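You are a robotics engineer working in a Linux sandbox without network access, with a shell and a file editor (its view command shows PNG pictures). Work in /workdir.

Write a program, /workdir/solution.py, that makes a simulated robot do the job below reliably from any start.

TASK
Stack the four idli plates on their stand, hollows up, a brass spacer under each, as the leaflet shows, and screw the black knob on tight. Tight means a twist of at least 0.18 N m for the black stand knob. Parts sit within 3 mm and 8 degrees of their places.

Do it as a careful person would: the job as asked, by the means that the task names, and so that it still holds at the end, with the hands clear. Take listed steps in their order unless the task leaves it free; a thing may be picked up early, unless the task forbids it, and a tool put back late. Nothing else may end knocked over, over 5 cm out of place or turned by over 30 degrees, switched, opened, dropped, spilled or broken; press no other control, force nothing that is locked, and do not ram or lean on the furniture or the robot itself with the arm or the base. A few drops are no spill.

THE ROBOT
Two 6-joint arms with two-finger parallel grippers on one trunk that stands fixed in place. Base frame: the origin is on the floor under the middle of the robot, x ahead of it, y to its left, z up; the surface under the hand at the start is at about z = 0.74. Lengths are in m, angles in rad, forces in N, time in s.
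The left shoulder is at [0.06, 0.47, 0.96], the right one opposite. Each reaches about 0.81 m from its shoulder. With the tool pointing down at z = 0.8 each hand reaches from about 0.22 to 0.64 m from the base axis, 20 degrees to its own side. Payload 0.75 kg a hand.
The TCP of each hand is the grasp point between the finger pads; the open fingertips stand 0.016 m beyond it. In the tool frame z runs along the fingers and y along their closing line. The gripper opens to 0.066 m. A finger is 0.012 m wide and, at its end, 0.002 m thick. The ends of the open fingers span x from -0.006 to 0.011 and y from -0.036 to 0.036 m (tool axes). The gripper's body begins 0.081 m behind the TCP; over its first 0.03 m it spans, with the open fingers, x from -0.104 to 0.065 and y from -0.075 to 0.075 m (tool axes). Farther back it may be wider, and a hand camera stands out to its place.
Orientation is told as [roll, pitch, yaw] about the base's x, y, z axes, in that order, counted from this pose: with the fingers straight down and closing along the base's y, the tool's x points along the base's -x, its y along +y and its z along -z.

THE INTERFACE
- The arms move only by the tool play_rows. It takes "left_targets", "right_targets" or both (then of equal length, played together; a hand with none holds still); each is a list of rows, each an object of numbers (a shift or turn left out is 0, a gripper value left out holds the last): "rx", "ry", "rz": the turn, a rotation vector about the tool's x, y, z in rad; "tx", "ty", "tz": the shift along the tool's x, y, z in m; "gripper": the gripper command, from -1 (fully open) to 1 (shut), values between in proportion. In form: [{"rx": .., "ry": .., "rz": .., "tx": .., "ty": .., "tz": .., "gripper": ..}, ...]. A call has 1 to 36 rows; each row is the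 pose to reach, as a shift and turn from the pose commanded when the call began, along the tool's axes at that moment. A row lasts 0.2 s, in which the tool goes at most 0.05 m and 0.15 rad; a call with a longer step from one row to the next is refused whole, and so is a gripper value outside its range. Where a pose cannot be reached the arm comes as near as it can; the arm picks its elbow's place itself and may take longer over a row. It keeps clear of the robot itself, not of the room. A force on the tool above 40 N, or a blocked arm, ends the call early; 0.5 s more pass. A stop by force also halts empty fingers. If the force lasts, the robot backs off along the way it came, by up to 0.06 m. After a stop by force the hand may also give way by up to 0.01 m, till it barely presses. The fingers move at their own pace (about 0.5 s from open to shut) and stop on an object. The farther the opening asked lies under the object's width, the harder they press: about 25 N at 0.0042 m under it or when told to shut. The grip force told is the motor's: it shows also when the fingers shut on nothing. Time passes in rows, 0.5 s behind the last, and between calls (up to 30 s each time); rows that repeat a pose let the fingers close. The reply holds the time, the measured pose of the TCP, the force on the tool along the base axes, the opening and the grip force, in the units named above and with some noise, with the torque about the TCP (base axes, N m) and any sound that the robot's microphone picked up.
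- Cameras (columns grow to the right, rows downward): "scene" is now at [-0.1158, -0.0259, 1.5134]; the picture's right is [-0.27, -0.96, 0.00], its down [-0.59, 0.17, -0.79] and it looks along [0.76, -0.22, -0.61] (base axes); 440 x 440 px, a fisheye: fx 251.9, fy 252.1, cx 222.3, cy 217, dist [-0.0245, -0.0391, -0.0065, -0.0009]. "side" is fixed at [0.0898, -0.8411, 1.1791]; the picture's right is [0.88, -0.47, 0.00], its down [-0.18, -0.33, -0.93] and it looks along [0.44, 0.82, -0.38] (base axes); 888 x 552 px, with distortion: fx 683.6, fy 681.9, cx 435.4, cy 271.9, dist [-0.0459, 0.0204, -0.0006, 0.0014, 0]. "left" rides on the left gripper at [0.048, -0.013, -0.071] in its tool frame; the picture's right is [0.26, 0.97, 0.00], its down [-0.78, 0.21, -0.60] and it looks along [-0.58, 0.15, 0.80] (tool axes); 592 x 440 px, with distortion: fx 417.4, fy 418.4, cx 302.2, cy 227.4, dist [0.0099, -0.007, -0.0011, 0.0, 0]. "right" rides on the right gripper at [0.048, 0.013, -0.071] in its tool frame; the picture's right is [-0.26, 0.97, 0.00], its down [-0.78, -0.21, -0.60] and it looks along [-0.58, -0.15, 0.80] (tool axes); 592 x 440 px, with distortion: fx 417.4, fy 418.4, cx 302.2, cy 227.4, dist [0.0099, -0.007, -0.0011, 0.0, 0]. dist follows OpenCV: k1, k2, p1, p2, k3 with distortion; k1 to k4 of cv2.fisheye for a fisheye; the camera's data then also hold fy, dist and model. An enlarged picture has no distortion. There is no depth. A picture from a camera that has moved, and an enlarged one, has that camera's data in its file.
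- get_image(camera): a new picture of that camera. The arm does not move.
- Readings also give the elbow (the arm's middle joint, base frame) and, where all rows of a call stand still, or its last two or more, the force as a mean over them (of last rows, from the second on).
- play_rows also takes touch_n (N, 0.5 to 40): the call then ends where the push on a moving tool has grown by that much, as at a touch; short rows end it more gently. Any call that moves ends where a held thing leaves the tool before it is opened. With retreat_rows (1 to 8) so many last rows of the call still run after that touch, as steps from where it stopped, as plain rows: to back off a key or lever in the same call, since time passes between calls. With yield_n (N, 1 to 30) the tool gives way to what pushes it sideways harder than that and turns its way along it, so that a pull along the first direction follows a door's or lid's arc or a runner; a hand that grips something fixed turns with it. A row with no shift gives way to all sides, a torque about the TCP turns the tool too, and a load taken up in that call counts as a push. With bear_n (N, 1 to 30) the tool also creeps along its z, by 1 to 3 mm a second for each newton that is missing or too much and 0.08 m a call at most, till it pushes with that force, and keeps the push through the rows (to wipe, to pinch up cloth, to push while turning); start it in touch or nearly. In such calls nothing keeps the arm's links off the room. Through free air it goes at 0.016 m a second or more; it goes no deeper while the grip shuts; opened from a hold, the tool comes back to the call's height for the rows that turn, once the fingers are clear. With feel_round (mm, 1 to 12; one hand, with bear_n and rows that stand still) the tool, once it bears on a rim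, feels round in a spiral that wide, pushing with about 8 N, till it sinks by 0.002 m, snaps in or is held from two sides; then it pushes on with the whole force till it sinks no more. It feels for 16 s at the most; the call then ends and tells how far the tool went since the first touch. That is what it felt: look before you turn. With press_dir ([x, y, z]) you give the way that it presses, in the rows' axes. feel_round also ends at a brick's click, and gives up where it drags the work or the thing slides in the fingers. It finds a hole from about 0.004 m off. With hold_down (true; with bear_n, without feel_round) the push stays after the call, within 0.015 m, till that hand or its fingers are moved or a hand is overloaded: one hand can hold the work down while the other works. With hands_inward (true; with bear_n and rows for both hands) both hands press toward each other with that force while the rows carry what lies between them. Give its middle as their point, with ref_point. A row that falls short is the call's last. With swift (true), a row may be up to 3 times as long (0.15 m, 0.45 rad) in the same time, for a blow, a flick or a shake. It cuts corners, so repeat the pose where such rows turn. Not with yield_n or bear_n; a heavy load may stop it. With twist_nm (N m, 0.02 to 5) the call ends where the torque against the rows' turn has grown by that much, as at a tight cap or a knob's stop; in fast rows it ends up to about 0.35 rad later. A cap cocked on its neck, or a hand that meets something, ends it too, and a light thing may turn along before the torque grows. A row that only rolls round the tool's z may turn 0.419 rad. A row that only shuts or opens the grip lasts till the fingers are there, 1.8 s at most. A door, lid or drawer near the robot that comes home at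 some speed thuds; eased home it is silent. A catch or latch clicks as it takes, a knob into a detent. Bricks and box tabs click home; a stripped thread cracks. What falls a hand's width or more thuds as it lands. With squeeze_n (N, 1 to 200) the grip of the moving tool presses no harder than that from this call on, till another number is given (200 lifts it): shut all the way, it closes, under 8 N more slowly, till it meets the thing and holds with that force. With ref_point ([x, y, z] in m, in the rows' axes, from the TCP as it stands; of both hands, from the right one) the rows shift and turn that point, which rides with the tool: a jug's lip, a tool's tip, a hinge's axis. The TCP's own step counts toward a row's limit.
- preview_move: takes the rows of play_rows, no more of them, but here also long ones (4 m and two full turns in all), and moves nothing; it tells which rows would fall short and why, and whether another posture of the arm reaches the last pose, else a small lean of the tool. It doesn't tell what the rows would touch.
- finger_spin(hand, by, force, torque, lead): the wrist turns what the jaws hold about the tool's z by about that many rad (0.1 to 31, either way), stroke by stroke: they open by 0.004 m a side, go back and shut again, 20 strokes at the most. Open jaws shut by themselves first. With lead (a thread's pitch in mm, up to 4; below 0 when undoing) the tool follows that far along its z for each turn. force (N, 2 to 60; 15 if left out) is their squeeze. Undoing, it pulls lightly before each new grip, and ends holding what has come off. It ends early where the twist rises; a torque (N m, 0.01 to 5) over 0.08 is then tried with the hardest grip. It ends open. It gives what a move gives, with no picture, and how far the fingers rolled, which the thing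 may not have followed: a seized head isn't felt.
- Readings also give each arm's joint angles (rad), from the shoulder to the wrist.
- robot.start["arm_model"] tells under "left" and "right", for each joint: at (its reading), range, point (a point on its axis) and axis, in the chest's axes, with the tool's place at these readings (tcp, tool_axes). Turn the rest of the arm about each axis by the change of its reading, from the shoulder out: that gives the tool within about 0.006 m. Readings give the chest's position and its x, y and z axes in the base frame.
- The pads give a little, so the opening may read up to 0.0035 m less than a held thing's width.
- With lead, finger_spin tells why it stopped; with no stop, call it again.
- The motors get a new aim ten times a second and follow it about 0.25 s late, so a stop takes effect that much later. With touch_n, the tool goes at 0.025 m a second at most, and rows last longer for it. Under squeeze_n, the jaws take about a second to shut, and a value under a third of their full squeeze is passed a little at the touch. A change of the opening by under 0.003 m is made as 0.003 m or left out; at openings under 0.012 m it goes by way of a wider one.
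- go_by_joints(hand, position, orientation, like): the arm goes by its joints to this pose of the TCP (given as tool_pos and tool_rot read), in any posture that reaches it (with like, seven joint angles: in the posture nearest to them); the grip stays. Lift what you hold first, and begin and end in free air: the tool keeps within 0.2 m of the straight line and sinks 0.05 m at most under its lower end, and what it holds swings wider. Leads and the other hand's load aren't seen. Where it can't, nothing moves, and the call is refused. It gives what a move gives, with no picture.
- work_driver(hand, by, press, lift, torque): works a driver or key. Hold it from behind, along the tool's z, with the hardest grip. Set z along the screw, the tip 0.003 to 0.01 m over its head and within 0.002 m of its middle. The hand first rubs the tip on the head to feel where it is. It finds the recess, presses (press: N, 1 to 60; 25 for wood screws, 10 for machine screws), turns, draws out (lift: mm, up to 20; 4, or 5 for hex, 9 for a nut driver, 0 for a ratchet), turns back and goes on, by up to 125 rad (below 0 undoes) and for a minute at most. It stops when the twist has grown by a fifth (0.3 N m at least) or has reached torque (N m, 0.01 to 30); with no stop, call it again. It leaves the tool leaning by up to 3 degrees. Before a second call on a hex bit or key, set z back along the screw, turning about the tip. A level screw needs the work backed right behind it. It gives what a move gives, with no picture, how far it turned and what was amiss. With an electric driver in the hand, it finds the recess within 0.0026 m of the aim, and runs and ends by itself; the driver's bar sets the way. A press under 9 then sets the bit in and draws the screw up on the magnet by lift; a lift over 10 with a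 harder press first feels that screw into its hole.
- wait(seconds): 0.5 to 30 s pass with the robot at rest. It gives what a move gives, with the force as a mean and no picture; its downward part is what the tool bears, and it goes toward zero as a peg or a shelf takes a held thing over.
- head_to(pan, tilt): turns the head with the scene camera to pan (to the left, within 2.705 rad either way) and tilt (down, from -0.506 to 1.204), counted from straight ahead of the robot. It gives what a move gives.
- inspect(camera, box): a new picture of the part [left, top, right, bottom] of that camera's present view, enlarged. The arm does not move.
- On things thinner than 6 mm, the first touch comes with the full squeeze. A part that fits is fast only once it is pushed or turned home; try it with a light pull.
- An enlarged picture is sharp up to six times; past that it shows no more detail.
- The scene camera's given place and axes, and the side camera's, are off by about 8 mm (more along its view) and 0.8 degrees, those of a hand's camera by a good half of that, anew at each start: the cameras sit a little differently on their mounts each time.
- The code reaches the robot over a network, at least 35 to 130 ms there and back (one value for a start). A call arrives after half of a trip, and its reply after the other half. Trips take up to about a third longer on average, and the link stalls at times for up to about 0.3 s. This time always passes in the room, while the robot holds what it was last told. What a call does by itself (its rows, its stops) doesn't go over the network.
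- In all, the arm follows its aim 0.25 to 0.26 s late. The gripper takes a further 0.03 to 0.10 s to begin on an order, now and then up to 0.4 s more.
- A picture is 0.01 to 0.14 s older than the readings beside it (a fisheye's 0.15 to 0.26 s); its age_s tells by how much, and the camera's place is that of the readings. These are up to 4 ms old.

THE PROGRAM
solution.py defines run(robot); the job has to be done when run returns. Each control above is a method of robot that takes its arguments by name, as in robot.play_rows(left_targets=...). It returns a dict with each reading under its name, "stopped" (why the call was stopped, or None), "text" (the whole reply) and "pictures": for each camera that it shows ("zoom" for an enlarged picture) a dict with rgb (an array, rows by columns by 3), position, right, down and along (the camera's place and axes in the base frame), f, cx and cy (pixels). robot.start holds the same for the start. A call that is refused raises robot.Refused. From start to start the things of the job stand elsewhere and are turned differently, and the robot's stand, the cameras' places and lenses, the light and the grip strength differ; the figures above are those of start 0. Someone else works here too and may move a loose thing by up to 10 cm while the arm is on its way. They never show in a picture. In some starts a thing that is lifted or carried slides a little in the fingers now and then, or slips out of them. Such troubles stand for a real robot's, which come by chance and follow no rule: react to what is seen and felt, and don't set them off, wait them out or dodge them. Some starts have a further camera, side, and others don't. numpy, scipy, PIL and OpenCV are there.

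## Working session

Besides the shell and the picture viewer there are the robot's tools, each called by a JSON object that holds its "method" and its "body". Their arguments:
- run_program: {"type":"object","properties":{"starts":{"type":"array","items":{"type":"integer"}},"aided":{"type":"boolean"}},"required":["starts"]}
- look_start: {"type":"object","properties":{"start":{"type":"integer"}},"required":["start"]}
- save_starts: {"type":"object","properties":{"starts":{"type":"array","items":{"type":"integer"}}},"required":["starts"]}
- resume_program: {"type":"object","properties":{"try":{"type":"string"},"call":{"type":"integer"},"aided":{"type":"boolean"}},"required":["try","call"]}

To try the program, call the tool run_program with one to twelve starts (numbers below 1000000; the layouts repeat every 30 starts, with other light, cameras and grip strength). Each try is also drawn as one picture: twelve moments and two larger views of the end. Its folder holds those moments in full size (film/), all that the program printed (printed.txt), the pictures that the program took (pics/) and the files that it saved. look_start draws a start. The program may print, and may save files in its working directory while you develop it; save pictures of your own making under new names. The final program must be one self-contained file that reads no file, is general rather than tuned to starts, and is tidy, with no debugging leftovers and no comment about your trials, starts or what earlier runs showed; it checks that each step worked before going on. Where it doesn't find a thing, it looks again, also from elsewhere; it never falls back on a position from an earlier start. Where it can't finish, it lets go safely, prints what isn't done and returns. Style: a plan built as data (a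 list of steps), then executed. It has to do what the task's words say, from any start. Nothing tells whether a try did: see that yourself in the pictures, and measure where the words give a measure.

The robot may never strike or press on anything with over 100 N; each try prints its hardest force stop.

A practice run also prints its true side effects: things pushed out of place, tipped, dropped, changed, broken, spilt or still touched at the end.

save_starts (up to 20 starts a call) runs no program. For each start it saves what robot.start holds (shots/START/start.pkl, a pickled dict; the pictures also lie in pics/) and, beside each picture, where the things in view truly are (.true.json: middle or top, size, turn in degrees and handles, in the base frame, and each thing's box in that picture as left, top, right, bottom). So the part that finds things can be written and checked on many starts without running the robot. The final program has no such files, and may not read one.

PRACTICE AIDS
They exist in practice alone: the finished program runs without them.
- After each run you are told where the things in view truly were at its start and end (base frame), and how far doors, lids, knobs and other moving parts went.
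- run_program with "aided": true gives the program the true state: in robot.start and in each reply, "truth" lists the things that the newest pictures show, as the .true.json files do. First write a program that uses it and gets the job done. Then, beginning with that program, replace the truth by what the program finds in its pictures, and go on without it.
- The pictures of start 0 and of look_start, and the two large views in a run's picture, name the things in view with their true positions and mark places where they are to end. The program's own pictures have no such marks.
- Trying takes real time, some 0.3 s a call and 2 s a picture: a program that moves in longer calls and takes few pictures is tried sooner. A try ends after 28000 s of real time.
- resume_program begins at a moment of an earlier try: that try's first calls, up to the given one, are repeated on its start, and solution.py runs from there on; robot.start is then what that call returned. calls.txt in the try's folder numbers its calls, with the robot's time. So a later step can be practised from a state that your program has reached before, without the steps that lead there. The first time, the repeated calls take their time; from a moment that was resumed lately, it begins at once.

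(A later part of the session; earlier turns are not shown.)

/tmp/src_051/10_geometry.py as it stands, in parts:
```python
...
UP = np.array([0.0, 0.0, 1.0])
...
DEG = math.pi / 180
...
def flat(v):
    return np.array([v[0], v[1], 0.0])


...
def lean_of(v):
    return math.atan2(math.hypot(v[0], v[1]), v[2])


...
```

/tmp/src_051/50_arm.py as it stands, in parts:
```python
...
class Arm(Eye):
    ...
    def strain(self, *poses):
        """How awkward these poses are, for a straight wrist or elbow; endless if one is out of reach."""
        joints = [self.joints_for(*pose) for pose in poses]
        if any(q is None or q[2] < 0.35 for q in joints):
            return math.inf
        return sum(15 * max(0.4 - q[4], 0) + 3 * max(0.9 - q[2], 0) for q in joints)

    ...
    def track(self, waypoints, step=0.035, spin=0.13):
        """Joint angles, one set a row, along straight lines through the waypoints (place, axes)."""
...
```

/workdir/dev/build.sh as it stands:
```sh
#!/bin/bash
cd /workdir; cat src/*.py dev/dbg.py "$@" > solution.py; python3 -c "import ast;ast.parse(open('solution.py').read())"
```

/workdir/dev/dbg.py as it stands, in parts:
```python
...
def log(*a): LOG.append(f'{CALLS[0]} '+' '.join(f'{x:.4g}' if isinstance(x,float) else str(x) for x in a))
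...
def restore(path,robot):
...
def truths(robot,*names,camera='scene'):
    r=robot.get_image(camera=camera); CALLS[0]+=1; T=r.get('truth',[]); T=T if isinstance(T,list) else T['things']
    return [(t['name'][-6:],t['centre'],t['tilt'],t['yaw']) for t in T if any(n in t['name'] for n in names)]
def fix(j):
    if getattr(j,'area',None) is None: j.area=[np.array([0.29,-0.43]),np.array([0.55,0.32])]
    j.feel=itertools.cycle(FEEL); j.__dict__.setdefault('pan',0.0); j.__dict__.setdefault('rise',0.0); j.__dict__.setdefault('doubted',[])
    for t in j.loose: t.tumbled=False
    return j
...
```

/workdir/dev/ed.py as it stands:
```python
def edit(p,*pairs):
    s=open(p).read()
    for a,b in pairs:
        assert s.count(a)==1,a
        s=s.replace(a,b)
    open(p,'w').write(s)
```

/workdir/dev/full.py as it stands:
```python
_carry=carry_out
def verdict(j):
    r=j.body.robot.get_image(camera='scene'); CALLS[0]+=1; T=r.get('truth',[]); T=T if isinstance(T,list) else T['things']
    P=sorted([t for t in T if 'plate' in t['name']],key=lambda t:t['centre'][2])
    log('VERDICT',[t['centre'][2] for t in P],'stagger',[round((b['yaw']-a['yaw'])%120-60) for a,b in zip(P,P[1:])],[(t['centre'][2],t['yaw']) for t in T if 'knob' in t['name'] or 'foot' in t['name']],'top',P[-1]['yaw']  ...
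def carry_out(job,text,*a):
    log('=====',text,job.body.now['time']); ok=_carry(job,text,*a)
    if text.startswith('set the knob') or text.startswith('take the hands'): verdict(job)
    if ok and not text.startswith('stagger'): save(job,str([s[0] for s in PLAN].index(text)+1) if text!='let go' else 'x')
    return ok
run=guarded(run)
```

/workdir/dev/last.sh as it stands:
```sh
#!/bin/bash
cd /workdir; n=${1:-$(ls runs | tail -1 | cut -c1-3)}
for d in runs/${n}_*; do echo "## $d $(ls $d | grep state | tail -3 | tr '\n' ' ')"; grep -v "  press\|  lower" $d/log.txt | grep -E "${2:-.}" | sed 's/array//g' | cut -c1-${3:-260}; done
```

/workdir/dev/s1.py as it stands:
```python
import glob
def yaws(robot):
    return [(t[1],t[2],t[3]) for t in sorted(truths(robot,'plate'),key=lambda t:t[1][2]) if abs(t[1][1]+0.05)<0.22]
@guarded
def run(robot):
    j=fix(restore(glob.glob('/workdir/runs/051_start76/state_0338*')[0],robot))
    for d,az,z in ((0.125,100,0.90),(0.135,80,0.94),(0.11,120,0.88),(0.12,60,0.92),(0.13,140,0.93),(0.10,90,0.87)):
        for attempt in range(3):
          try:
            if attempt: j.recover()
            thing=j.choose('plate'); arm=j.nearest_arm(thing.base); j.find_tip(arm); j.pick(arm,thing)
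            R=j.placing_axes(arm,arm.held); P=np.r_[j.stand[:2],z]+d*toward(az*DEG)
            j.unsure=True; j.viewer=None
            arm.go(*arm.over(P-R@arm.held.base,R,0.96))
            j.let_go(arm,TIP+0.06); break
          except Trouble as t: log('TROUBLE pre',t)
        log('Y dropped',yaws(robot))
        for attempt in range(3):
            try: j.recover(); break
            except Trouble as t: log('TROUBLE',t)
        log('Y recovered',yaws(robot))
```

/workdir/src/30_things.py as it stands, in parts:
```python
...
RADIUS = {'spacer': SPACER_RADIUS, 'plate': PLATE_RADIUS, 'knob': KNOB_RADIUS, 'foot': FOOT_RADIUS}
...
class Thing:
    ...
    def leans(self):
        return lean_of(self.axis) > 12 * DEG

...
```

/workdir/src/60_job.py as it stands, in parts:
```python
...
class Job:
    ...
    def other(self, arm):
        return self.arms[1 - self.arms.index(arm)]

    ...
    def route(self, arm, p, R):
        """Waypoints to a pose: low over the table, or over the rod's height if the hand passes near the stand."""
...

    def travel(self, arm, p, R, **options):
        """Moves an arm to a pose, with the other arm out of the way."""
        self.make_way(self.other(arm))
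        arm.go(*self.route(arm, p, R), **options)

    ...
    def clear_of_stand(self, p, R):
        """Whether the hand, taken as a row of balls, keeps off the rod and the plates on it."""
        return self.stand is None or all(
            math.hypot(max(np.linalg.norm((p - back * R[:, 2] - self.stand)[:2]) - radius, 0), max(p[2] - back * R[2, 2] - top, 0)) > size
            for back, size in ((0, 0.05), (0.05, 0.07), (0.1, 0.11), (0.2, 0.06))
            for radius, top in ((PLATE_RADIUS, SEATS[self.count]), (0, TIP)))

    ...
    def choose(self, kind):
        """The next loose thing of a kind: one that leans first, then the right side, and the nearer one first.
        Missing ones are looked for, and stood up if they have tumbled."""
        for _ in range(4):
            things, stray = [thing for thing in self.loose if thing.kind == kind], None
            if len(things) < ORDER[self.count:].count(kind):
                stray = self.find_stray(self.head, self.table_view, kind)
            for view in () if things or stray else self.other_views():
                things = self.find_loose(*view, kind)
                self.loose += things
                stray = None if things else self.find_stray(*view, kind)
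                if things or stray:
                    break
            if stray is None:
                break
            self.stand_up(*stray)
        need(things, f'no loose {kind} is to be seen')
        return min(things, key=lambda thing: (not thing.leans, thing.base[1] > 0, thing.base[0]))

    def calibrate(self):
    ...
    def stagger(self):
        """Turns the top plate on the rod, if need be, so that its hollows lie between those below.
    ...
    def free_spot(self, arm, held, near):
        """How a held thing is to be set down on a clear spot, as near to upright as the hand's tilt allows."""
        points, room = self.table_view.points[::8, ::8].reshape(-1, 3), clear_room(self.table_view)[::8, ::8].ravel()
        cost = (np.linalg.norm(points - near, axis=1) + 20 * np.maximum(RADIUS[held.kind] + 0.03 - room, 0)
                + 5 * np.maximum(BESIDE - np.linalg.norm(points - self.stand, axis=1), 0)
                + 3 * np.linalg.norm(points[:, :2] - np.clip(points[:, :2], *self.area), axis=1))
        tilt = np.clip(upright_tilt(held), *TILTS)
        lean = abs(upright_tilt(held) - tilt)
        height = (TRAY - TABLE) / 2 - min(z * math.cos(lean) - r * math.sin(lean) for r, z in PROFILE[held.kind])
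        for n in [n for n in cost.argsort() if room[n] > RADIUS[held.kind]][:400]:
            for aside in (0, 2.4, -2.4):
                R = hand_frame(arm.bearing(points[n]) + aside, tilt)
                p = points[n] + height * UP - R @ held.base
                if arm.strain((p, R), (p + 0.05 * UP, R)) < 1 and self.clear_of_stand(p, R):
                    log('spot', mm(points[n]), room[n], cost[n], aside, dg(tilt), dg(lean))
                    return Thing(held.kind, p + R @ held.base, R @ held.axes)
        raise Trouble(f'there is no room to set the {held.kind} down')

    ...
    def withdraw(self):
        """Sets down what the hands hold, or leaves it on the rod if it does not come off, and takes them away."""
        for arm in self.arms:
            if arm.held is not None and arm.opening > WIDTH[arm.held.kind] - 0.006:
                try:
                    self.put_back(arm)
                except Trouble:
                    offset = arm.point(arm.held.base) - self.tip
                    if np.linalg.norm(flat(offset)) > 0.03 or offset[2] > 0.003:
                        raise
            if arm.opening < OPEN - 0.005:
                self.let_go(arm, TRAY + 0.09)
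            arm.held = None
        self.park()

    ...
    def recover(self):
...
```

```bash
cd /workdir; cat src/10_geometry.py src/20_camera.py; cat dev/dbg.py
```

```text
import itertools
import math

import cv2
import numpy as np
from scipy.ndimage import gaussian_filter1d
from scipy.spatial.transform import Rotation

# ---------------------------------------------------------------- geometry

UP = np.array([0.0, 0.0, 1.0])
LEVEL = np.eye(3)
THIRD = 2 * math.pi / 3
DEG = math.pi / 180


class Trouble(Exception):
    """A step did not work out."""


def unit(v):
    return np.asarray(v, float) / np.linalg.norm(v)


def wrap(angle, period=2 * math.pi):
    return (angle + period / 2) % period - period / 2


def flat(v):
    return np.array([v[0], v[1], 0.0])


def toward(azimuth):
    return np.array([math.cos(azimuth), math.sin(azimuth), 0.0])


def azimuth_of(v):
    return math.atan2(v[1], v[0])


def lean_of(v):
    return math.atan2(math.hypot(v[0], v[1]), v[2])


def turn(vector):
    """Rotation matrix of a rotation vector."""
    return cv2.Rodrigues(np.asarray(vector, float))[0]


def turn_of(R):
    return Rotation.from_matrix(R).as_rotvec()


def leaning(x, y):
    return turn([x, y, 0.0])


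def frame_of(axis):
    """The smallest rotation that takes the vertical to this axis."""
    return turn(toward(azimuth_of(axis) + math.pi / 2) * lean_of(axis))


def hand_frame(heading, tilt):
    """Tool axes with the fingers tilted from straight down toward heading, and closing across it."""
    return turn(UP * heading) @ turn([0, -tilt, 0]) @ np.diag([-1.0, 1.0, -1.0])


def heading_of(R):
    return math.atan2(-R[0, 1], R[1, 1])


def robust_fit(residual, start, prior, spread, rounds=6):
    """Gauss-Newton with Cauchy weights. Residuals are in units of their own scatter; the unknowns
    have the given prior values and spreads. Returns the unknowns, their covariance and the residuals."""
    x, spread = np.array(start, float), np.asarray(spread, float)
    for _ in range(rounds):
        r = residual(x)
        J = np.array([(residual(x + step) - r) * 1e3 for step in np.diag(spread * 1e-3)]).T
        scale = max(2.0, 1.5 * np.median(np.abs(r))) if len(r) else 1.0
        w = 1 / (1 + (r / scale) ** 2)
        cov = np.linalg.inv(J.T @ (w[:, None] * J) + np.eye(len(x)))
        x = x - spread * (cov @ (J.T @ (w * r) + (x - prior) / spread))
    return x, cov * np.outer(spread, spread), residual(x)


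# ---------------------------------------------------------------- pictures

class View:
    """One picture with its camera's model."""

    def __init__(self, picture):
        self.rgb = np.asarray(picture['rgb'], np.float32)
        self.h, self.w = self.rgb.shape[:2]
        self.pos = np.array(picture['position'], float)
        axes = np.array([picture['right'], picture['down'], picture['along']], float).T
        self.R = Rotation.from_matrix(axes).as_matrix()
        self.f = np.array([picture['f'], picture.get('fy', picture['f'])], float)
        self.c = np.array([picture['cx'], picture['cy']], float)
        self.dist = np.array(picture['dist'], float) if picture.get('dist') is not None else None
        self.fisheye = picture.get('model') == 'fisheye'
        self.tones = np.log(self.rgb + 40)
        self.grey = np.log(self.rgb.mean(2) + 40)
        self.hands = []

    def project(self, points):
        Q = (np.asarray(points, float) - self.pos) @ self.R
        xy = Q[..., :2] / np.maximum(Q[..., 2:], 1e-3)
        if self.dist is not None:
            k = self.dist
            r2 = (xy ** 2).sum(-1, keepdims=True)
            if self.fisheye:
                r = np.sqrt(r2) + 1e-12
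                t = np.arctan(r)
                xy = xy * t * (1 + k[0] * t ** 2 + k[1] * t ** 4 + k[2] * t ** 6 + k[3] * t ** 8) / r
            else:
                r2 = np.minimum(r2, 2.0)
                x, y = xy[..., :1], xy[..., 1:]
                skew = [2 * k[2] * x * y + k[3] * (r2 + 2 * x * x), k[2] * (r2 + 2 * y * y) + 2 * k[3] * x * y]
                xy = xy * (1 + k[0] * r2 + k[1] * r2 ** 2) + np.concatenate(skew, -1)
        return xy * self.f + self.c

    def pixels_per_metre(self, point):
        return self.f[0] / np.linalg.norm(point - self.pos)

    def inside(self, uv, margin=2):
        u, v = uv[..., 0], uv[..., 1]
        return (u > margin) & (u < self.w - 1 - margin) & (v > margin) & (v < self.h - 1 - margin)

    def shows(self, points):
        """Which points lie in the picture with no known finger in front of them."""
        seen = self.inside(self.project(points), 4)
        back = self.pos - points
        back = back / np.linalg.norm(back, axis=1, keepdims=True)
        rays = points[:, None] + back[:, None] * (0.001 * 1.09 ** np.arange(8, 70) - 0.001)[:, None]
        ahead = (rays - self.pos) @ self.R[:, 2] > 0
        for p, R, opening in self.hands:
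            seen &= ~(in_fingers((rays - p) @ R, opening) & ahead).any(1)
        return seen

    def flattened(self, centre, half, res, axes=LEVEL):
        """The picture resampled on a square of a plane, and which of it was seen."""
        g = np.arange(-half, half + res / 2, res)
        uv = self.project(centre + g[None, :, None] * axes[:, 0] + g[:, None, None] * axes[:, 1])
        shrink = res * self.pixels_per_metre(centre)
        source = cv2.GaussianBlur(self.rgb, (0, 0), 0.4 * shrink) if shrink > 1.3 else self.rgb
        return sample(source, uv), self.inside(uv)

    def box_round(self, points):
        """A box for inspect, shaped like the picture, that holds these points."""
        uv = self.project(points)
        size = np.array([self.w, self.h])
        half = size / 2 * np.clip(((uv.max(0) - uv.min(0)) / size).max(), 1 / 6, 1)
        middle = np.clip((uv.max(0) + uv.min(0)) / 2, half, size - half)
        return [int(round(v)) for v in (*(middle - half), *(middle + half))]


def sample(image, uv):
    points = np.asarray(uv, np.float32).reshape(-1, 2)
    padded = np.vstack([points, np.zeros((-len(points) % 1024, 2), np.float32)]).reshape(-1, 1024, 2)
    values = cv2.remap(image, padded, None, cv2.INTER_LINEAR, borderMode=cv2.BORDER_REPLICATE)
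    return values.reshape(-1, *image.shape[2:])[:len(points)].reshape(uv.shape[:-1] + image.shape[2:])


def ball(centre, radius):
    """Points on a sphere, to say what an enlarged picture has to hold."""
    d = np.array([[x, y, z] for x in (-1, 0, 1) for y in (-1, 0, 1) for z in (-1, 0, 1) if x or y or z], float)
    return centre + radius * d / np.linalg.norm(d, axis=1, keepdims=True)


# An outline model is an array of rows: a point, the edge's tangent there, and the outward direction.

def line_edges(a, b, outward, n):
    a, b = np.array(a, float), np.array(b, float)
    s = (np.arange(n)[:, None] + 0.5) / n
    return np.hstack([a + s * (b - a), np.tile(unit(b - a), (n, 1)), np.tile(outward, (n, 1))])


def arc_edges(centre, axes, r, z, n, first=0.0, last=2 * math.pi):
    a = first + (last - first) * (np.arange(n) + 0.5) / n
    outward = np.c_[np.cos(a), np.sin(a)] @ axes[:, :2].T
    tangent = np.c_[-np.sin(a), np.cos(a)] @ axes[:, :2].T
    return np.hstack([centre + r * outward + z * axes[:, 2], tangent, outward])


def facing(view, centre, axes, r):
    """The angles round a cylinder between which its wall faces the camera."""
    v = axes.T @ (view.pos - centre)
    half = math.acos(min(0.95, r / max(math.hypot(v[0], v[1]), 1e-6)))
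    return azimuth_of(v) - half, azimuth_of(v) + half


def near_edges(view, centre, axes, r, z, n):
    return arc_edges(centre, axes, r, z, n, *facing(view, centre, axes, r))


def far_edges(view, centre, axes, r, z, n):
    first, last = facing(view, centre, axes, r)
    return arc_edges(centre, axes, r, z, n, last, first + 2 * math.pi)


def wall_edges(view, centre, axes, r, low, high, n):
    sides = [axes @ toward(a) for a in facing(view, centre, axes, r)]
    return np.vstack([line_edges(centre + r * d + low * axes[:, 2], centre + r * d + high * axes[:, 2], d, n)
                      for d in sides])


def hull_edges(view, corners, n):
    """The outline of the convex body with these corners."""
    ring = corners[cv2.convexHull(np.float32(view.project(corners)), returnPoints=False)[:, 0]]
    ring = np.vstack([ring, ring[0]])
    length = np.r_[0, np.cumsum(np.linalg.norm(np.diff(view.project(ring), axis=0), axis=1))]
    points = np.array([np.interp(np.linspace(0, length[-1], 3 * n + 1), length, c) for c in ring.T]).T
    return np.hstack([points[1::3], points[2::3] - points[:-1:3], points[1::3] - corners.mean(0)])


def outline(view, edges):
    """Picture points and outward normals of an outline model."""
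    uv = view.project(edges[:, :3])
    t = view.project(edges[:, :3] + 1e-5 * edges[:, 3:6]) - uv
    normal = t[:, ::-1] * [1, -1] / (np.linalg.norm(t, axis=1, keepdims=True) + 1e-12)
    outward = view.project(edges[:, :3] + 1e-5 * edges[:, 6:9]) - uv
    return uv, normal * np.where((normal * outward).sum(1) < 0, -1, 1)[:, None]


def edge_steps(image, uv, normal, reach, smooth):
    """The offset along each normal to the best step within reach, and that step's height.
    In a grey image only steps from dark inside to light outside count."""
    s = np.arange(-reach - 3 * smooth, reach + 3 * smooth + 0.01, 0.5)
    line = uv[:, None] + s[:, None] * normal[:, None]
    aside = smooth * (normal[:, ::-1] * [1, -1])[:, None]
    profile = sum(sample(image, line + k * aside) for k in (-1, 0, 1)) / 3
    d = gaussian_filter1d(profile, 2 * smooth, axis=1, order=1, mode='nearest') * 5 * smooth
    d = np.maximum(d, 0) if image.ndim == 2 else np.sqrt((d ** 2).mean(2))
    peak = np.zeros(d.shape, bool)
    peak[:, 1:-1] = (d[:, 1:-1] >= d[:, :-2]) & (d[:, 1:-1] > d[:, 2:])
    score = np.where(peak & (np.abs(s) <= reach), np.sqrt(d) * np.exp(-0.5 * (s / reach) ** 2), 0)
    k = np.clip(score.argmax(1), 1, len(s) - 2)
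    a, b, c = (d[np.arange(len(uv)), k + i] for i in (-1, 0, 1))
    return s[k] + 0.5 * np.clip((c - a) / 2 / np.maximum(2 * b - a - c, 1e-9), -1, 1), b * (score.max(1) > 0)


def shift_scores(view, image, edges, shifts, blur, enough):
    """How well the outline lies on the picture's edges after each shift, from 0 to 1."""
    smooth = cv2.GaussianBlur(image, (0, 0), blur)
    gu, gv = (cv2.Sobel(smooth, -1, *order, ksize=1) * 1.25 * blur for order in ((1, 0), (0, 1)))
    normal = outline(view, edges)[1].astype(np.float32)
    nu, nv = (normal[:, i] if image.ndim == 2 else normal[:, i, None] for i in (0, 1))
    scores = []
    for batch in np.array_split(shifts, 1 + len(shifts) // 2000):
        uv = view.project(edges[:, :3] + batch[:, None])
        u, v = sample(gu, uv), sample(gv, uv)
        across, along = u * nu + v * nv, u * nv - v * nu
        if image.ndim == 3:
            across, along = np.sqrt((across ** 2).mean(2)), np.sqrt((along ** 2).mean(2))
        step = np.maximum(across - np.abs(along), 0)
        scores.append((step / (step + enough) * view.inside(uv)).mean(1))
    return np.concatenate(scores)


def grid(reach, step):
    axes = [np.arange(-round(r / step), round(r / step) + 1) * step for r in reach]
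    return np.stack(np.meshgrid(*axes, indexing='ij'), -1).reshape(-1, 3)


def fit_outline(view, image, model, start, prior, spread, reaches, least, smooth=1.0):
    """Draws model(x) onto the picture's edges. Returns x, its covariance, and for each visible
    point of the outline whether an edge lies on it (nan for the hidden ones)."""
    x = np.array(start, float)
    for reach in reaches:
        edges = model(x)
        uv, normal = outline(view, edges)
        offset, height = edge_steps(image, uv, normal, reach, smooth)
        seen = view.shows(edges[:, :3])
        use = seen & (height > least)
        target = uv + offset[:, None] * normal
        scatter = max(0.3 * smooth, reach / 8)
        x, cov, r = robust_fit(lambda x: ((view.project(model(x)[:, :3]) - target) * normal).sum(1)[use] / scatter,
                               x, prior, np.array(spread) / 3, 3)
    hits = np.where(seen, 0.0, np.nan)
    hits[use] = np.abs(r) * scatter < smooth
    return x, cov, hits


def share(hits):
    seen = ~np.isnan(hits)
    return hits[seen].mean() if seen.sum() >= 0.25 * len(hits) else 0.0


def dark_spots(image, seen, sigma, least):
    """Centres and strengths of small round dark spots, strongest first."""
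    G = cv2.GaussianBlur(np.log(image.mean(2) + 40), (0, 0), sigma)
    xx, yy = cv2.Sobel(G, -1, 2, 0, ksize=1) * sigma ** 2, cv2.Sobel(G, -1, 0, 2, ksize=1) * sigma ** 2
    xy = cv2.Sobel(G, -1, 1, 1, ksize=3) * sigma ** 2 / 4
    weak = (xx + yy) / 2 - np.hypot((xx - yy) / 2, xy)
    S = np.sqrt(np.maximum(xx * yy - xy ** 2, 0)) * (weak > 0)
    peak = (S == cv2.dilate(S, np.ones((5, 5)))) & (weak > least) & (weak > 0.4 * S) & seen
    peak[[0, -1]] = peak[:, [0, -1]] = False
    y, x = np.nonzero(peak)
    order = np.argsort(-weak[y, x])[:300]
    y, x = y[order], x[order]

    def between(a, b):
        return np.clip((b - a) / 2 / np.maximum(2 * S[y, x] - a - b, 1e-9), -1, 1)

    return np.c_[x + between(S[y, x - 1], S[y, x + 1]), y + between(S[y - 1, x], S[y + 1, x])], weak[y, x]


import pickle, time, sys, traceback
np.set_printoptions(precision=4, suppress=True, linewidth=200, legacy='1.25')
def truth(d,name): return [t for t in d['truth'] if name in t['name']]
REC=[]; LOG=[]; CALLS=[0]
def rec(tag,view=None,**k):
    d=dict(tag=tag,call=CALLS[0],**k)
    if view is not None:
        d['view']=dict(png=cv2.imencode('.png',view.rgb.astype(np.uint8))[1],position=view.pos,right=view.R[:,0],down=view.R[:,1],along=view.R[:,2],f=view.f[0],fy=view.f[1],cx=view.c[0],cy=view.c[1],dist=view.dist,model='fisheye' if view.fisheye else 'radial'); d['hands']=view.hands
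    REC.append(d)
def dump():
    pickle.dump(REC,open('rec.pkl','wb')); open('log.txt','w').write('\n'.join(LOG)+'\n')
def mm(v): return np.round(np.asarray(v)*1e3,1)
def dg(v): return np.round(np.degrees(v),2)
def log(*a): LOG.append(f'{CALLS[0]} '+' '.join(f'{x:.4g}' if isinstance(x,float) else str(x) for x in a))
def _wrap_look(cls):
    old=cls.look
    def look(self,points=None):
        v=old(self,points); f=sys._getframe(1)
        loc={k:(dict(kind=x.kind,base=x.base.copy(),axes=x.axes.copy()) if isinstance(x,Thing) else x) for k,x in f.f_locals.items() if isinstance(x,(Thing,float,str)) or (isinstance(x,np.ndarray) and x.size<10)}
        rec(f.f_code.co_name,v,side=getattr(self,'side','head'),loc=loc,zoom=points is not None); return v
    cls.look=look
_wrap_look(Arm); _wrap_look(Head)
def _wrap_count(name):
    old=getattr(Body,name)
    def f(self,*a,**k):
        CALLS[0]+=1; r=old(self,*a,**k)
        if name=='call' and r['stopped']: log('STOPPED',r['stopped'])
        return r
    setattr(Body,name,f)
_wrap_count('call'); _wrap_count('picture')
def guarded(f):
    def run(robot):
        try: f(robot)
        except Exception: log(traceback.format_exc()); print(traceback.format_exc()[-300:])
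        finally: dump()
    return run
def save(j,name):
    r=j.body.robot; j.body.robot=None; top=getattr(j,'top',None); now=j.body.now; j.body.now={k:v for k,v in now.items() if k!='pictures'}
    def plain(o,seen):
        if isinstance(o,itertools.cycle): return ("val",None)
        if id(o) in seen: return ('ref',id(o))
        if type(o).__name__ in ('Job','Body','Arm','Head','Chain','View','Thing'):
            seen.add(id(o)); return ('obj',id(o),type(o).__name__,{k:plain(v.astype(np.uint8) if k=='rgb' else v,seen) for k,v in o.__dict__.items() if k not in ('tones','grey') and not (k=='points' and type(o).__name__=='View')})
        if isinstance(o,list): return ('list',[plain(v,seen) for v in o])
        if isinstance(o,tuple): return ('tuple',[plain(v,seen) for v in o])
        if isinstance(o,dict): return ('dict',[(plain(k,seen),plain(v,seen)) for k,v in o.items()])
        return ('val',o)
    pickle.dump(plain(j,set()),open(f'state_{CALLS[0]:04d}_{name}.pkl','wb')); j.body.robot=r; j.body.now=now; open('log.txt','w').write('\n'.join(LOG)+'\n')
def restore(path,robot):
    objs={}
    def back(t):
        if t[0]=='ref': return objs[t[1]]
        if t[0]=='obj':
            o=objs[t[1]]=object.__new__(globals()[t[2]]); o.__dict__.update({k:back(v) for k,v in t[3].items()})
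            if t[2]=='View':
                o.rgb=o.rgb.astype(np.float32); o.tones=np.log(o.rgb+40); o.grey=np.log(o.rgb.mean(2)+40)
                if hasattr(o,'seen'): o.points=mosaic([o]).points
            return o
        if t[0]=='list': return [back(v) for v in t[1]]
        if t[0]=='tuple': return tuple(back(v) for v in t[1])
        if t[0]=='dict': return {back(k):back(v) for k,v in t[1]}
        return t[1]
    j=back(pickle.load(open(path,'rb'))); j.body.robot=robot; j.body.now=robot.start; [a.read() for a in j.arms]; CALLS[0]=int(path.split('state_')[1][:4]); return j
def truths(robot,*names,camera='scene'):
    r=robot.get_image(camera=camera); CALLS[0]+=1; T=r.get('truth',[]); T=T if isinstance(T,list) else T['things']
    return [(t['name'][-6:],t['centre'],t['tilt'],t['yaw']) for t in T if any(n in t['name'] for n in names)]
def fix(j):
    if getattr(j,'area',None) is None: j.area=[np.array([0.29,-0.43]),np.array([0.55,0.32])]
    j.feel=itertools.cycle(FEEL); j.__dict__.setdefault('pan',0.0); j.__dict__.setdefault('rise',0.0); j.__dict__.setdefault('doubted',[])
    for t in j.loose: t.tumbled=False
    return j
def topple(j,arm,thing,place,aside=0.0,t0=-36,t1=47,drop=0.003,floor=TRAY):
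    """practice only: takes an upright thing and lays it down on its side"""
    seen=j.look_at(arm,thing)
    def best(P,t,a0): return min((hand_frame(arm.bearing(P)+a,t*DEG) for a in np.arange(-2.6,2.6,0.2)),key=lambda R:arm.strain((P+0.015*UP,R),(P+0.07*UP,R))+0.3*abs(wrap(heading_of(R)-arm.bearing(P)-a0))+400*j.crowding(Thing('spacer',P),P+0.015*UP,R))
    R=best(seen.base,t0,0)
    j.lift(arm,j.grasp(arm,seen,R))
    S=best(np.r_[place[:2],floor+drop],t1,aside)
    c=arm.held.centre; p=np.r_[place[:2],floor+RADIUS[thing.kind]+drop]-S@c
    j.travel(arm,p+0.04*UP,S); arm.go((p,S),step=0.005); arm.settle(c,p+S@c,S,0.002,0.002,4)
    j.let_go(arm,TRAY+0.09); j.park()
```

```bash
cd /workdir; cat dev/ed.py; python3 - <<'E'
import sys; sys.path.insert(0,'dev')
from ed import edit
edit('src/60_job.py',
('''    def travel(self, arm, p, R, **options):
''','''    def has_route(self, arm, p, R):
        try:
            return bool(arm.track(self.route(arm, p, R)))
        except Trouble:
            return False

    def travel(self, arm, p, R, **options):
'''),
('''        """The next loose thing of a kind: one that leans first, then the right side, and the nearer one first.
        Missing ones are looked for, and stood up if they have tumbled."""
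''','''        """The next loose thing of a kind: none that lies under another, one that is not level first, then the
        right side, and the nearer one first. Missing ones are looked for, and stood up if they have tumbled."""
'''),
('''        return min(things, key=lambda thing: (not thing.leans, thing.base[1] > 0, thing.base[0]))
''','''        uppermost = [thing for thing in things if not any(
            other.seen_height > thing.seen_height and np.linalg.norm(other.base - thing.base) < 1.8 * RADIUS[kind] for other in things)]
        return min(uppermost, key=lambda thing: (lean_of(thing.axis) < 6 * DEG, thing.base[1] > 0, thing.base[0]))
'''),
('''                if arm.strain((p, R), (p + 0.05 * UP, R)) < 1 and self.clear_of_stand(p, R):
''','''                if arm.strain((p, R), (p + 0.05 * UP, R)) < 1 and self.clear_of_stand(p, R) and self.has_route(arm, p + 0.03 * UP, R):
'''),
('''                    if np.linalg.norm(flat(offset)) > 0.03 or offset[2] > 0.003:
                        raise
''','''                    if np.linalg.norm(flat(offset)) > 0.03 or offset[2] > 0.003:
                        arm.origin = self.free_spot(arm, arm.held, arm.origin.base)
                        raise
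'''))
E
dev/build.sh dev/s1.py; dev/last.sh 055 "TROU|Y |spot|survey" 330 | head -40
```

```text
def edit(p,*pairs):
    s=open(p).read()
    for a,b in pairs:
        assert s.count(a)==1,a
        s=s.replace(a,b)
    open(p,'w').write(s)
## runs/055_start76 
364 Y dropped [([0.355, 0.091, 0.765], 15, 136.0), ([0.379, -0.054, 0.783], 3, 16.0), ([0.379, -0.054, 0.821], 3, 79.0)]
384 survey [380.6 -53.1 740. ] [('spacer', ([343.7, 215.4]), 0.93), ('plate', ([499.8, 271. ]), 12), ('plate', ([363.6,  92.7]), 12), ('knob', ([ 475.9, -419.6]), 0.97)]
396 spot [340. 350. 740.] 0.09455488 0.5997 2.4 30.99 0
396 TROUBLE the left arm cannot reach [0.342 0.347 0.824]
396 TROUBLE the left arm cannot reach [0.342 0.347 0.824]
396 TROUBLE the left arm cannot reach [0.342 0.347 0.824]
397 Y recovered [([0.379, -0.055, 0.782], 0, 16.0), ([0.353, 0.093, 0.811], 8, 133.0), ([0.379, -0.054, 0.821], 4, 81.0)]
427 Y dropped [([0.35, 0.099, 0.752], 0, 122.0), ([0.424, 0.096, 0.765], 0, -107.0), ([0.379, -0.055, 0.782], 0, 16.0), ([0.379, -0.055, 0.82], 0, 83.0)]
447 survey [380.1 -54.2 740. ] [('spacer', ([343.7, 225.7]), 0.93), ('plate', ([349.7,  99.3]), 8), ('plate', ([433.5,  97.9]), 12), ('knob', ([ 475.8, -419.7]), 0.97)]
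457 Y recovered [([0.35, 0.099, 0.752], 0, 122.0), ([0.424, 0.096, 0.765], 0, -107.0), ([0.379, -0.055, 0.782], 0, 16.0), ([0.379, -0.055, 0.82], 0, 83.0)]
469 TROUBLE pre the plate is not before the fingers
484 survey [380.1 -54.2 740. ] [('spacer', ([343.7, 225.7]), 0.96), ('plate', ([349.7,  99.3]), 8), ('plate', ([433.5,  97.9]), 12), ('knob', ([ 475.9, -419.7]), 0.97)]
499 TROUBLE pre the plate is not before the fingers
514 survey [380.1 -54.2 740. ] [('spacer', ([343.8, 225.7]), 0.92), ('plate', ([349.8,  99.3]), 8), ('plate', ([433.5,  97.9]), 12), ('knob', ([ 475.9, -419.7]), 0.97)]
529 TROUBLE pre the plate is not before the fingers
530 Y dropped [([0.35, 0.099, 0.752], 0, 122.0), ([0.424, 0.096, 0.765], 0, -107.0), ([0.379, -0.055, 0.782], 0, 16.0), ([0.379, -0.055, 0.82], 0, 83.0)]
545 survey [380.1 -54.2 740. ] [('spacer', ([343.7, 225.7]), 0.93), ('plate', ([349.8,  99.3]), 8), ('plate', ([433.5,  97.9]), 12), ('knob', ([ 475.8, -419.6]), 0.97)]
549 Y recovered [([0.35, 0.099, 0.752], 0, 122.0), ([0.424, 0.096, 0.765], 0, -107.0), ([0.379, -0.055, 0.782], 0, 16.0), ([0.379, -0.055, 0.82], 0, 83.0)]
561 TROUBLE pre the plate is not before the fingers
576 survey [380.1 -54.2 740. ] [('spacer', ([343.7, 225.7]), 0.92), ('plate', ([349.8,  99.3]), 8), ('plate', ([433.5,  97.9]), 12), ('knob', ([ 475.8, -419.7]), 0.97)]
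591 TROUBLE pre the plate is not before the fingers
606 survey [380.1 -54.2 740. ] [('spacer', ([343.8, 225.7]), 0.92), ('plate', ([349.8,  99.3]), 8), ('plate', ([433.5,  97.9]), 12), ('knob', ([ 475.9, -419.6]), 0.97)]
621 TROUBLE pre the plate is not before the fingers
622 Y dropped [([0.35, 0.099, 0.752], 0, 122.0), ([0.424, 0.096, 0.765], 0, -107.0), ([0.379, -0.055, 0.782], 0, 16.0), ([0.379, -0.055, 0.82], 0, 83.0)]
637 survey [380.1 -54.2 740. ] [('spacer', ([343.8, 225.7]), 0.93), ('plate', ([349.8,  99.3]), 8), ('plate', ([433.5,  97.9]), 12), ('knob', ([ 475.9, -419.6]), 0.98)]
641 Y recovered [([0.35, 0.099, 0.752], 0, 122.0), ([0.424, 0.096, 0.765], 0, -107.0), ([0.379, -0.055, 0.782], 0, 16.0), ([0.379, -0.055, 0.82], 0, 83.0)]
653 TROUBLE pre the plate is not before the fingers
668 survey [380.1 -54.2 740. ] [('spacer', ([343.7, 225.7]), 0.93), ('plate', ([349.8,  99.3]), 8), ('plate', ([433.5,  97.9]), 12), ('knob', ([ 475.9, -419.6]), 0.98)]
683 TROUBLE pre the plate is not before the fingers
698 survey [380.1 -54.2 740. ] [('spacer', ([343.7, 225.7]), 0.93), ('plate', ([349.8,  99.3]), 8), ('plate', ([433.5,  97.9]), 12), ('knob', ([ 475.8, -419.7]), 0.97)]
713 TROUBLE pre the plate is not before the fingers
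714 Y dropped [([0.35, 0.099, 0.752], 0, 122.0), ([0.424, 0.096, 0.765], 0, -107.0), ([0.379, -0.055, 0.782], 0, 16.0), ([0.379, -0.055, 0.82], 0, 83.0)]
729 survey [380.1 -54.2 740. ] [('spacer', ([343.8, 225.7]), 0.95), ('plate', ([349.7,  99.3]), 8), ('plate', ([433.5,  97.9]), 12), ('knob', ([ 475.9, -419.6]), 0.97)]
733 Y recovered [([0.35, 0.099, 0.752], 0, 122.0), ([0.424, 0.096, 0.765], 0, -107.0), ([0.379, -0.055, 0.782], 0, 16.0), ([0.379, -0.055, 0.82], 0, 83.0)]
745 TROUBLE pre the plate is not before the fingers
760 survey [380.1 -54.2 740. ] [('spacer', ([343.8, 225.7]), 0.95), ('plate', ([349.7,  99.3]), 8), ('plate', ([433.5,  97.9]), 12), ('knob', ([ 475.8, -419.6]), 0.95)]
775 TROUBLE pre the plate is not before the fingers
790 survey [380.1 -54.2 740. ] [('spacer', ([343.8, 225.7]), 0.93), ('plate', ([349.8,  99.3]), 8), ('plate', ([433.5,  97.9]), 12), ('knob', ([ 475.8, -419.6]), 0.97)]
805 TROUBLE pre the plate is not before the fingers
```

{"method": "resume_program", "body": {"try": "051_start76", "call": 338, "aided": true}}

```text
start 76: the program ran to its end; ended at 847 s after 561 calls; force stops 0; side effects: id plate was dropped, not set down; picture: runs/056_start76/film.png
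truly, at the start (base frame, m): idli stand foot middle [0.489, 0.042, 0.83], turned -9.0 degrees; brass spacer middle [0.281, 0.218, 0.751], turned -93.0 degrees; idli plate middle [0.327, 0.353, 0.755], turned -93.0 degrees; brass spacer middle [0.295, -0.225, 0.751], turned -90.0 degrees; idli plate middle [0.334, -0.362, 0.755], turned -65.0 degrees; brass spacer middle [0.341, 0.215, 0.751], turned -93.0 degrees; idli plate middle [0.497, 0.272, 0.755], turned -43.0 degrees; brass spacer middle [0.355, -0.225, 0.751], turned -90.0 degrees; idli plate middle [0.508, -0.29, 0.755], turned -15.0 degrees; black stand knob middle [0.475, -0.418, 0.758], turned -90.0 degrees; green drying tray middle [0.411, 0.306, 0.746], turned -93.0 degrees; orange drying tray middle [0.42, -0.32, 0.746], turned -90.0 degrees; idli stand leaflet middle [0.729, -0.036, 0.873], turned -91.0 degrees
truly, at the end (base frame, m): idli stand foot middle [0.379, -0.058, 0.83], turned -9.0 degrees; brass spacer middle [0.379, -0.058, 0.839], turned -72.0 degrees; idli plate middle [0.247, 0.047, 0.751], turned -119.0 degrees; idli plate middle [0.379, -0.058, 0.782], turned 16.0 degrees; brass spacer middle [0.341, 0.216, 0.751], turned -93.0 degrees; idli plate middle [0.454, 0.296, 0.755], turned 174.0 degrees; idli plate middle [0.379, -0.058, 0.82], turned 76.0 degrees; black stand knob middle [0.475, -0.418, 0.758], turned -90.0 degrees; orange drying tray middle [0.42, -0.32, 0.746], turned -90.0 degrees; green drying tray middle [0.411, 0.308, 0.746], turned -93.0 degrees
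```

```bash
cd /workdir; dev/last.sh 056 "TROU|Y |spot|below|Trace|stagger" 300 | head -70
```

```text
## runs/056_start76 
357 Y dropped [([0.358, 0.092, 0.765], 15, 141.0), ([0.379, -0.055, 0.783], 2, 16.0), ([0.379, -0.054, 0.821], 2, 77.0)]
393 spot [340. 350. 740.] 0.094950646 0.5905 2.4 27.28 0
429 below None
431 below (-4.29, 4)
431 stagger 6.32
447 stagger -0.8
448 Y recovered [([0.379, -0.055, 0.782], 0, 16.0), ([0.379, -0.054, 0.82], 0, 74.0)]
476 Y dropped [([0.414, 0.096, 0.769], 11, -97.0), ([0.379, -0.055, 0.783], 3, 15.0), ([0.379, -0.054, 0.821], 3, 75.0)]
507 stagger -0.8
508 Y recovered [([0.414, 0.096, 0.769], 11, -97.0), ([0.379, -0.055, 0.783], 3, 15.0), ([0.379, -0.054, 0.821], 3, 75.0)]
530 Y dropped [([0.332, 0.084, 0.781], 30, -89.0), ([0.379, -0.055, 0.782], 0, 15.0), ([0.379, -0.055, 0.821], 4, 69.0)]
567 spot [340. 350. 740.] 0.094422586 0.6059 -2.4 25.63 0
603 below (5.2, 8)
603 stagger -6
618 stagger 1.77
619 Y recovered [([0.379, -0.055, 0.782], 0, 15.0), ([0.378, -0.055, 0.82], 0, 77.0)]
643 Y dropped [([0.439, 0.083, 0.763], 16, -102.0), ([0.379, -0.055, 0.783], 3, 16.0), ([0.379, -0.055, 0.821], 3, 80.0)]
677 spot [340. 350. 740.] 0.09378333 0.6439 2.4 28.05 0
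713 below None
715 below (-11.45, 8)
715 stagger 13.22
741 stagger -0.02
742 Y recovered [([0.379, -0.058, 0.782], 0, 16.0), ([0.378, -0.058, 0.82], 0, 76.0)]
766 Y dropped [([0.247, 0.047, 0.751], 0, -119.0), ([0.379, -0.058, 0.782], 0, 16.0), ([0.38, -0.058, 0.82], 0, 77.0)]
799 stagger -0.02
800 Y recovered [([0.247, 0.047, 0.751], 0, -119.0), ([0.379, -0.058, 0.782], 0, 16.0), ([0.38, -0.058, 0.82], 0, 77.0)]
827 Y dropped [([0.247, 0.047, 0.751], 0, -119.0), ([0.381, 0.088, 0.781], 30, -99.0), ([0.379, -0.058, 0.782], 0, 16.0), ([0.379, -0.058, 0.821], 4, 78.0)]
861 spot [460. 290. 740.] 0.11130616 0.2069 -2.4 25.5 0
898 stagger -0.02
899 Y recovered [([0.247, 0.047, 0.751], 0, -119.0), ([0.379, -0.058, 0.782], 0, 16.0), ([0.379, -0.058, 0.82], 0, 76.0)]
```

```bash
cd /workdir; python3 - <<'E'
import sys; sys.path.insert(0,'dev')
from ed import edit
edit('src/30_things.py',('lean_of(self.axis) > 12 * DEG','lean_of(self.axis) > 8 * DEG'))
edit('src/60_job.py',('(lean_of(thing.axis) < 6 * DEG, thing.base[1] > 0','(not thing.leans, thing.base[1] > 0'),
('none that lies under another, one that is not level first, then the\n        right side,','none that lies under another, one that leans first, then the right\n        side,'))
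E
ls runs/051_start76 | grep state; grep -n "=====" runs/051_start76/log.txt
cat > dev/s3.py <<'E'
import glob
def yaws(robot):
    return [(t[0],t[1],t[2],t[3]) for t in sorted(truths(robot,'plate','spacer'),key=lambda t:t[1][2]) if abs(t[1][1]+0.05)<0.05]
@guarded
def run(robot):
    j=fix(restore(glob.glob('/workdir/runs/051_start76/state_0338*')[0],robot))
    log('Y',j.count,yaws(robot))
    for e in (12,-12,25,-25):
        j.due_yaw+=e*DEG
        try: j.stagger()
        except Trouble as t: log('TROUBLE',t); j.recover()
        log('Y',e,j.count,yaws(robot))
E
dev/build.sh dev/s3.py
```

```text
state_0017_1.pkl
state_0035_2.pkl
state_0052_3.pkl
state_0070_4.pkl
state_0126_5.pkl
state_0182_6.pkl
state_0229_8.pkl
state_0282_9.pkl
state_0338_11.pkl
state_0453_12.pkl
state_0497_14.pkl
state_0664_15.pkl
state_0707_17.pkl
state_0806_18.pkl
state_0808_19.pkl
1:0 ===== find the parts 0
3:17 ===== calibrate the arms and cameras 4
8:35 ===== find the parts exactly 22
10:52 ===== bring the stand within reach 26.1
19:70 ===== put spacer 1 on the rod 54.6
48:126 ===== put plate 1 on the rod 114
78:182 ===== stagger plate 1 170.9
80:182 ===== put spacer 2 on the rod 170.9
107:229 ===== put plate 2 on the rod 220.8
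136:282 ===== stagger plate 2 276.2
138:282 ===== put spacer 3 on the rod 276.2
170:338 ===== put plate 3 on the rod 333.4
220:453 ===== stagger plate 3 466.7
222:453 ===== put spacer 4 on the rod 466.7
246:497 ===== put plate 4 on the rod 521.4
295:664 ===== stagger plate 4 694.8
297:664 ===== set the knob on the rod 694.8
317:707 ===== screw the knob tight 756.5
352:806 ===== take the hands clear 914.5
```

{"method": "resume_program", "body": {"try": "051_start76", "call": 338, "aided": true}}

```text
start 76: the program ran to its end; ended at 428 s after 96 calls; force stops 0; side effects: none; picture: runs/057_start76/film.png
truly, at the start (base frame, m): idli stand foot middle [0.489, 0.042, 0.83], turned -9.0 degrees; brass spacer middle [0.281, 0.218, 0.751], turned -93.0 degrees; idli plate middle [0.327, 0.353, 0.755], turned -93.0 degrees; brass spacer middle [0.295, -0.225, 0.751], turned -90.0 degrees; idli plate middle [0.334, -0.362, 0.755], turned -65.0 degrees; brass spacer middle [0.341, 0.215, 0.751], turned -93.0 degrees; idli plate middle [0.497, 0.272, 0.755], turned -43.0 degrees; brass spacer middle [0.355, -0.225, 0.751], turned -90.0 degrees; idli plate middle [0.508, -0.29, 0.755], turned -15.0 degrees; black stand knob middle [0.475, -0.418, 0.758], turned -90.0 degrees; green drying tray middle [0.411, 0.306, 0.746], turned -93.0 degrees; orange drying tray middle [0.42, -0.32, 0.746], turned -90.0 degrees; idli stand leaflet middle [0.729, -0.036, 0.873], turned -91.0 degrees
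truly, at the end (base frame, m): idli stand foot middle [0.379, -0.054, 0.83], turned -10.0 degrees; brass spacer middle [0.378, -0.054, 0.839], turned -58.0 degrees; idli plate middle [0.327, 0.353, 0.755], turned -93.0 degrees; idli plate middle [0.379, -0.054, 0.782], turned 15.0 degrees; brass spacer middle [0.341, 0.215, 0.751], turned -93.0 degrees; idli plate middle [0.497, 0.272, 0.755], turned -43.0 degrees; idli plate middle [0.378, -0.054, 0.82], turned 75.0 degrees; black stand knob middle [0.475, -0.418, 0.758], turned -90.0 degrees; orange drying tray middle [0.42, -0.32, 0.746], turned -90.0 degrees; green drying tray middle [0.411, 0.306, 0.746], turned -93.0 degrees
```

```bash
cd /workdir; dev/last.sh 057 "TROU|Y |Trace|stagger|width" 330 | head -40; dev/build.sh dev/full.py
```

```text
## runs/057_start76 
339 Y 5 [(' plate', [0.379, -0.054, 0.782], 0, 16.0), (' plate', [0.379, -0.053, 0.82], 0, 78.0), ('spacer', [0.379, -0.054, 0.839], 0, -53.0)]
339 stagger -9.97
348 width 0.0187
354 stagger -6.93
363 width 0.0187
369 stagger 0.6
370 Y 12 5 [(' plate', [0.379, -0.054, 0.782], 0, 16.0), (' plate', [0.379, -0.053, 0.82], 0, 88.0), ('spacer', [0.379, -0.053, 0.839], 0, -44.0)]
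370 stagger 12.6
382 width 0.0187
388 stagger -1.21
389 Y -12 5 [(' plate', [0.379, -0.054, 0.782], 0, 16.0), (' plate', [0.379, -0.054, 0.82], 0, 74.0), ('spacer', [0.379, -0.053, 0.839], 0, -58.0)]
389 stagger -26.21
407 width 0.0192
413 stagger 0.75
414 Y 25 5 [(' plate', [0.379, -0.054, 0.782], 0, 16.0), (' plate', [0.379, -0.054, 0.82], 0, 101.0), ('spacer', [0.378, -0.054, 0.839], 0, -32.0)]
414 stagger 25.75
427 width 0.0192
433 stagger -0.3
434 Y -25 5 [(' plate', [0.379, -0.054, 0.782], 0, 15.0), (' plate', [0.378, -0.054, 0.82], 0, 75.0), ('spacer', [0.378, -0.054, 0.839], 0, -58.0)]
```

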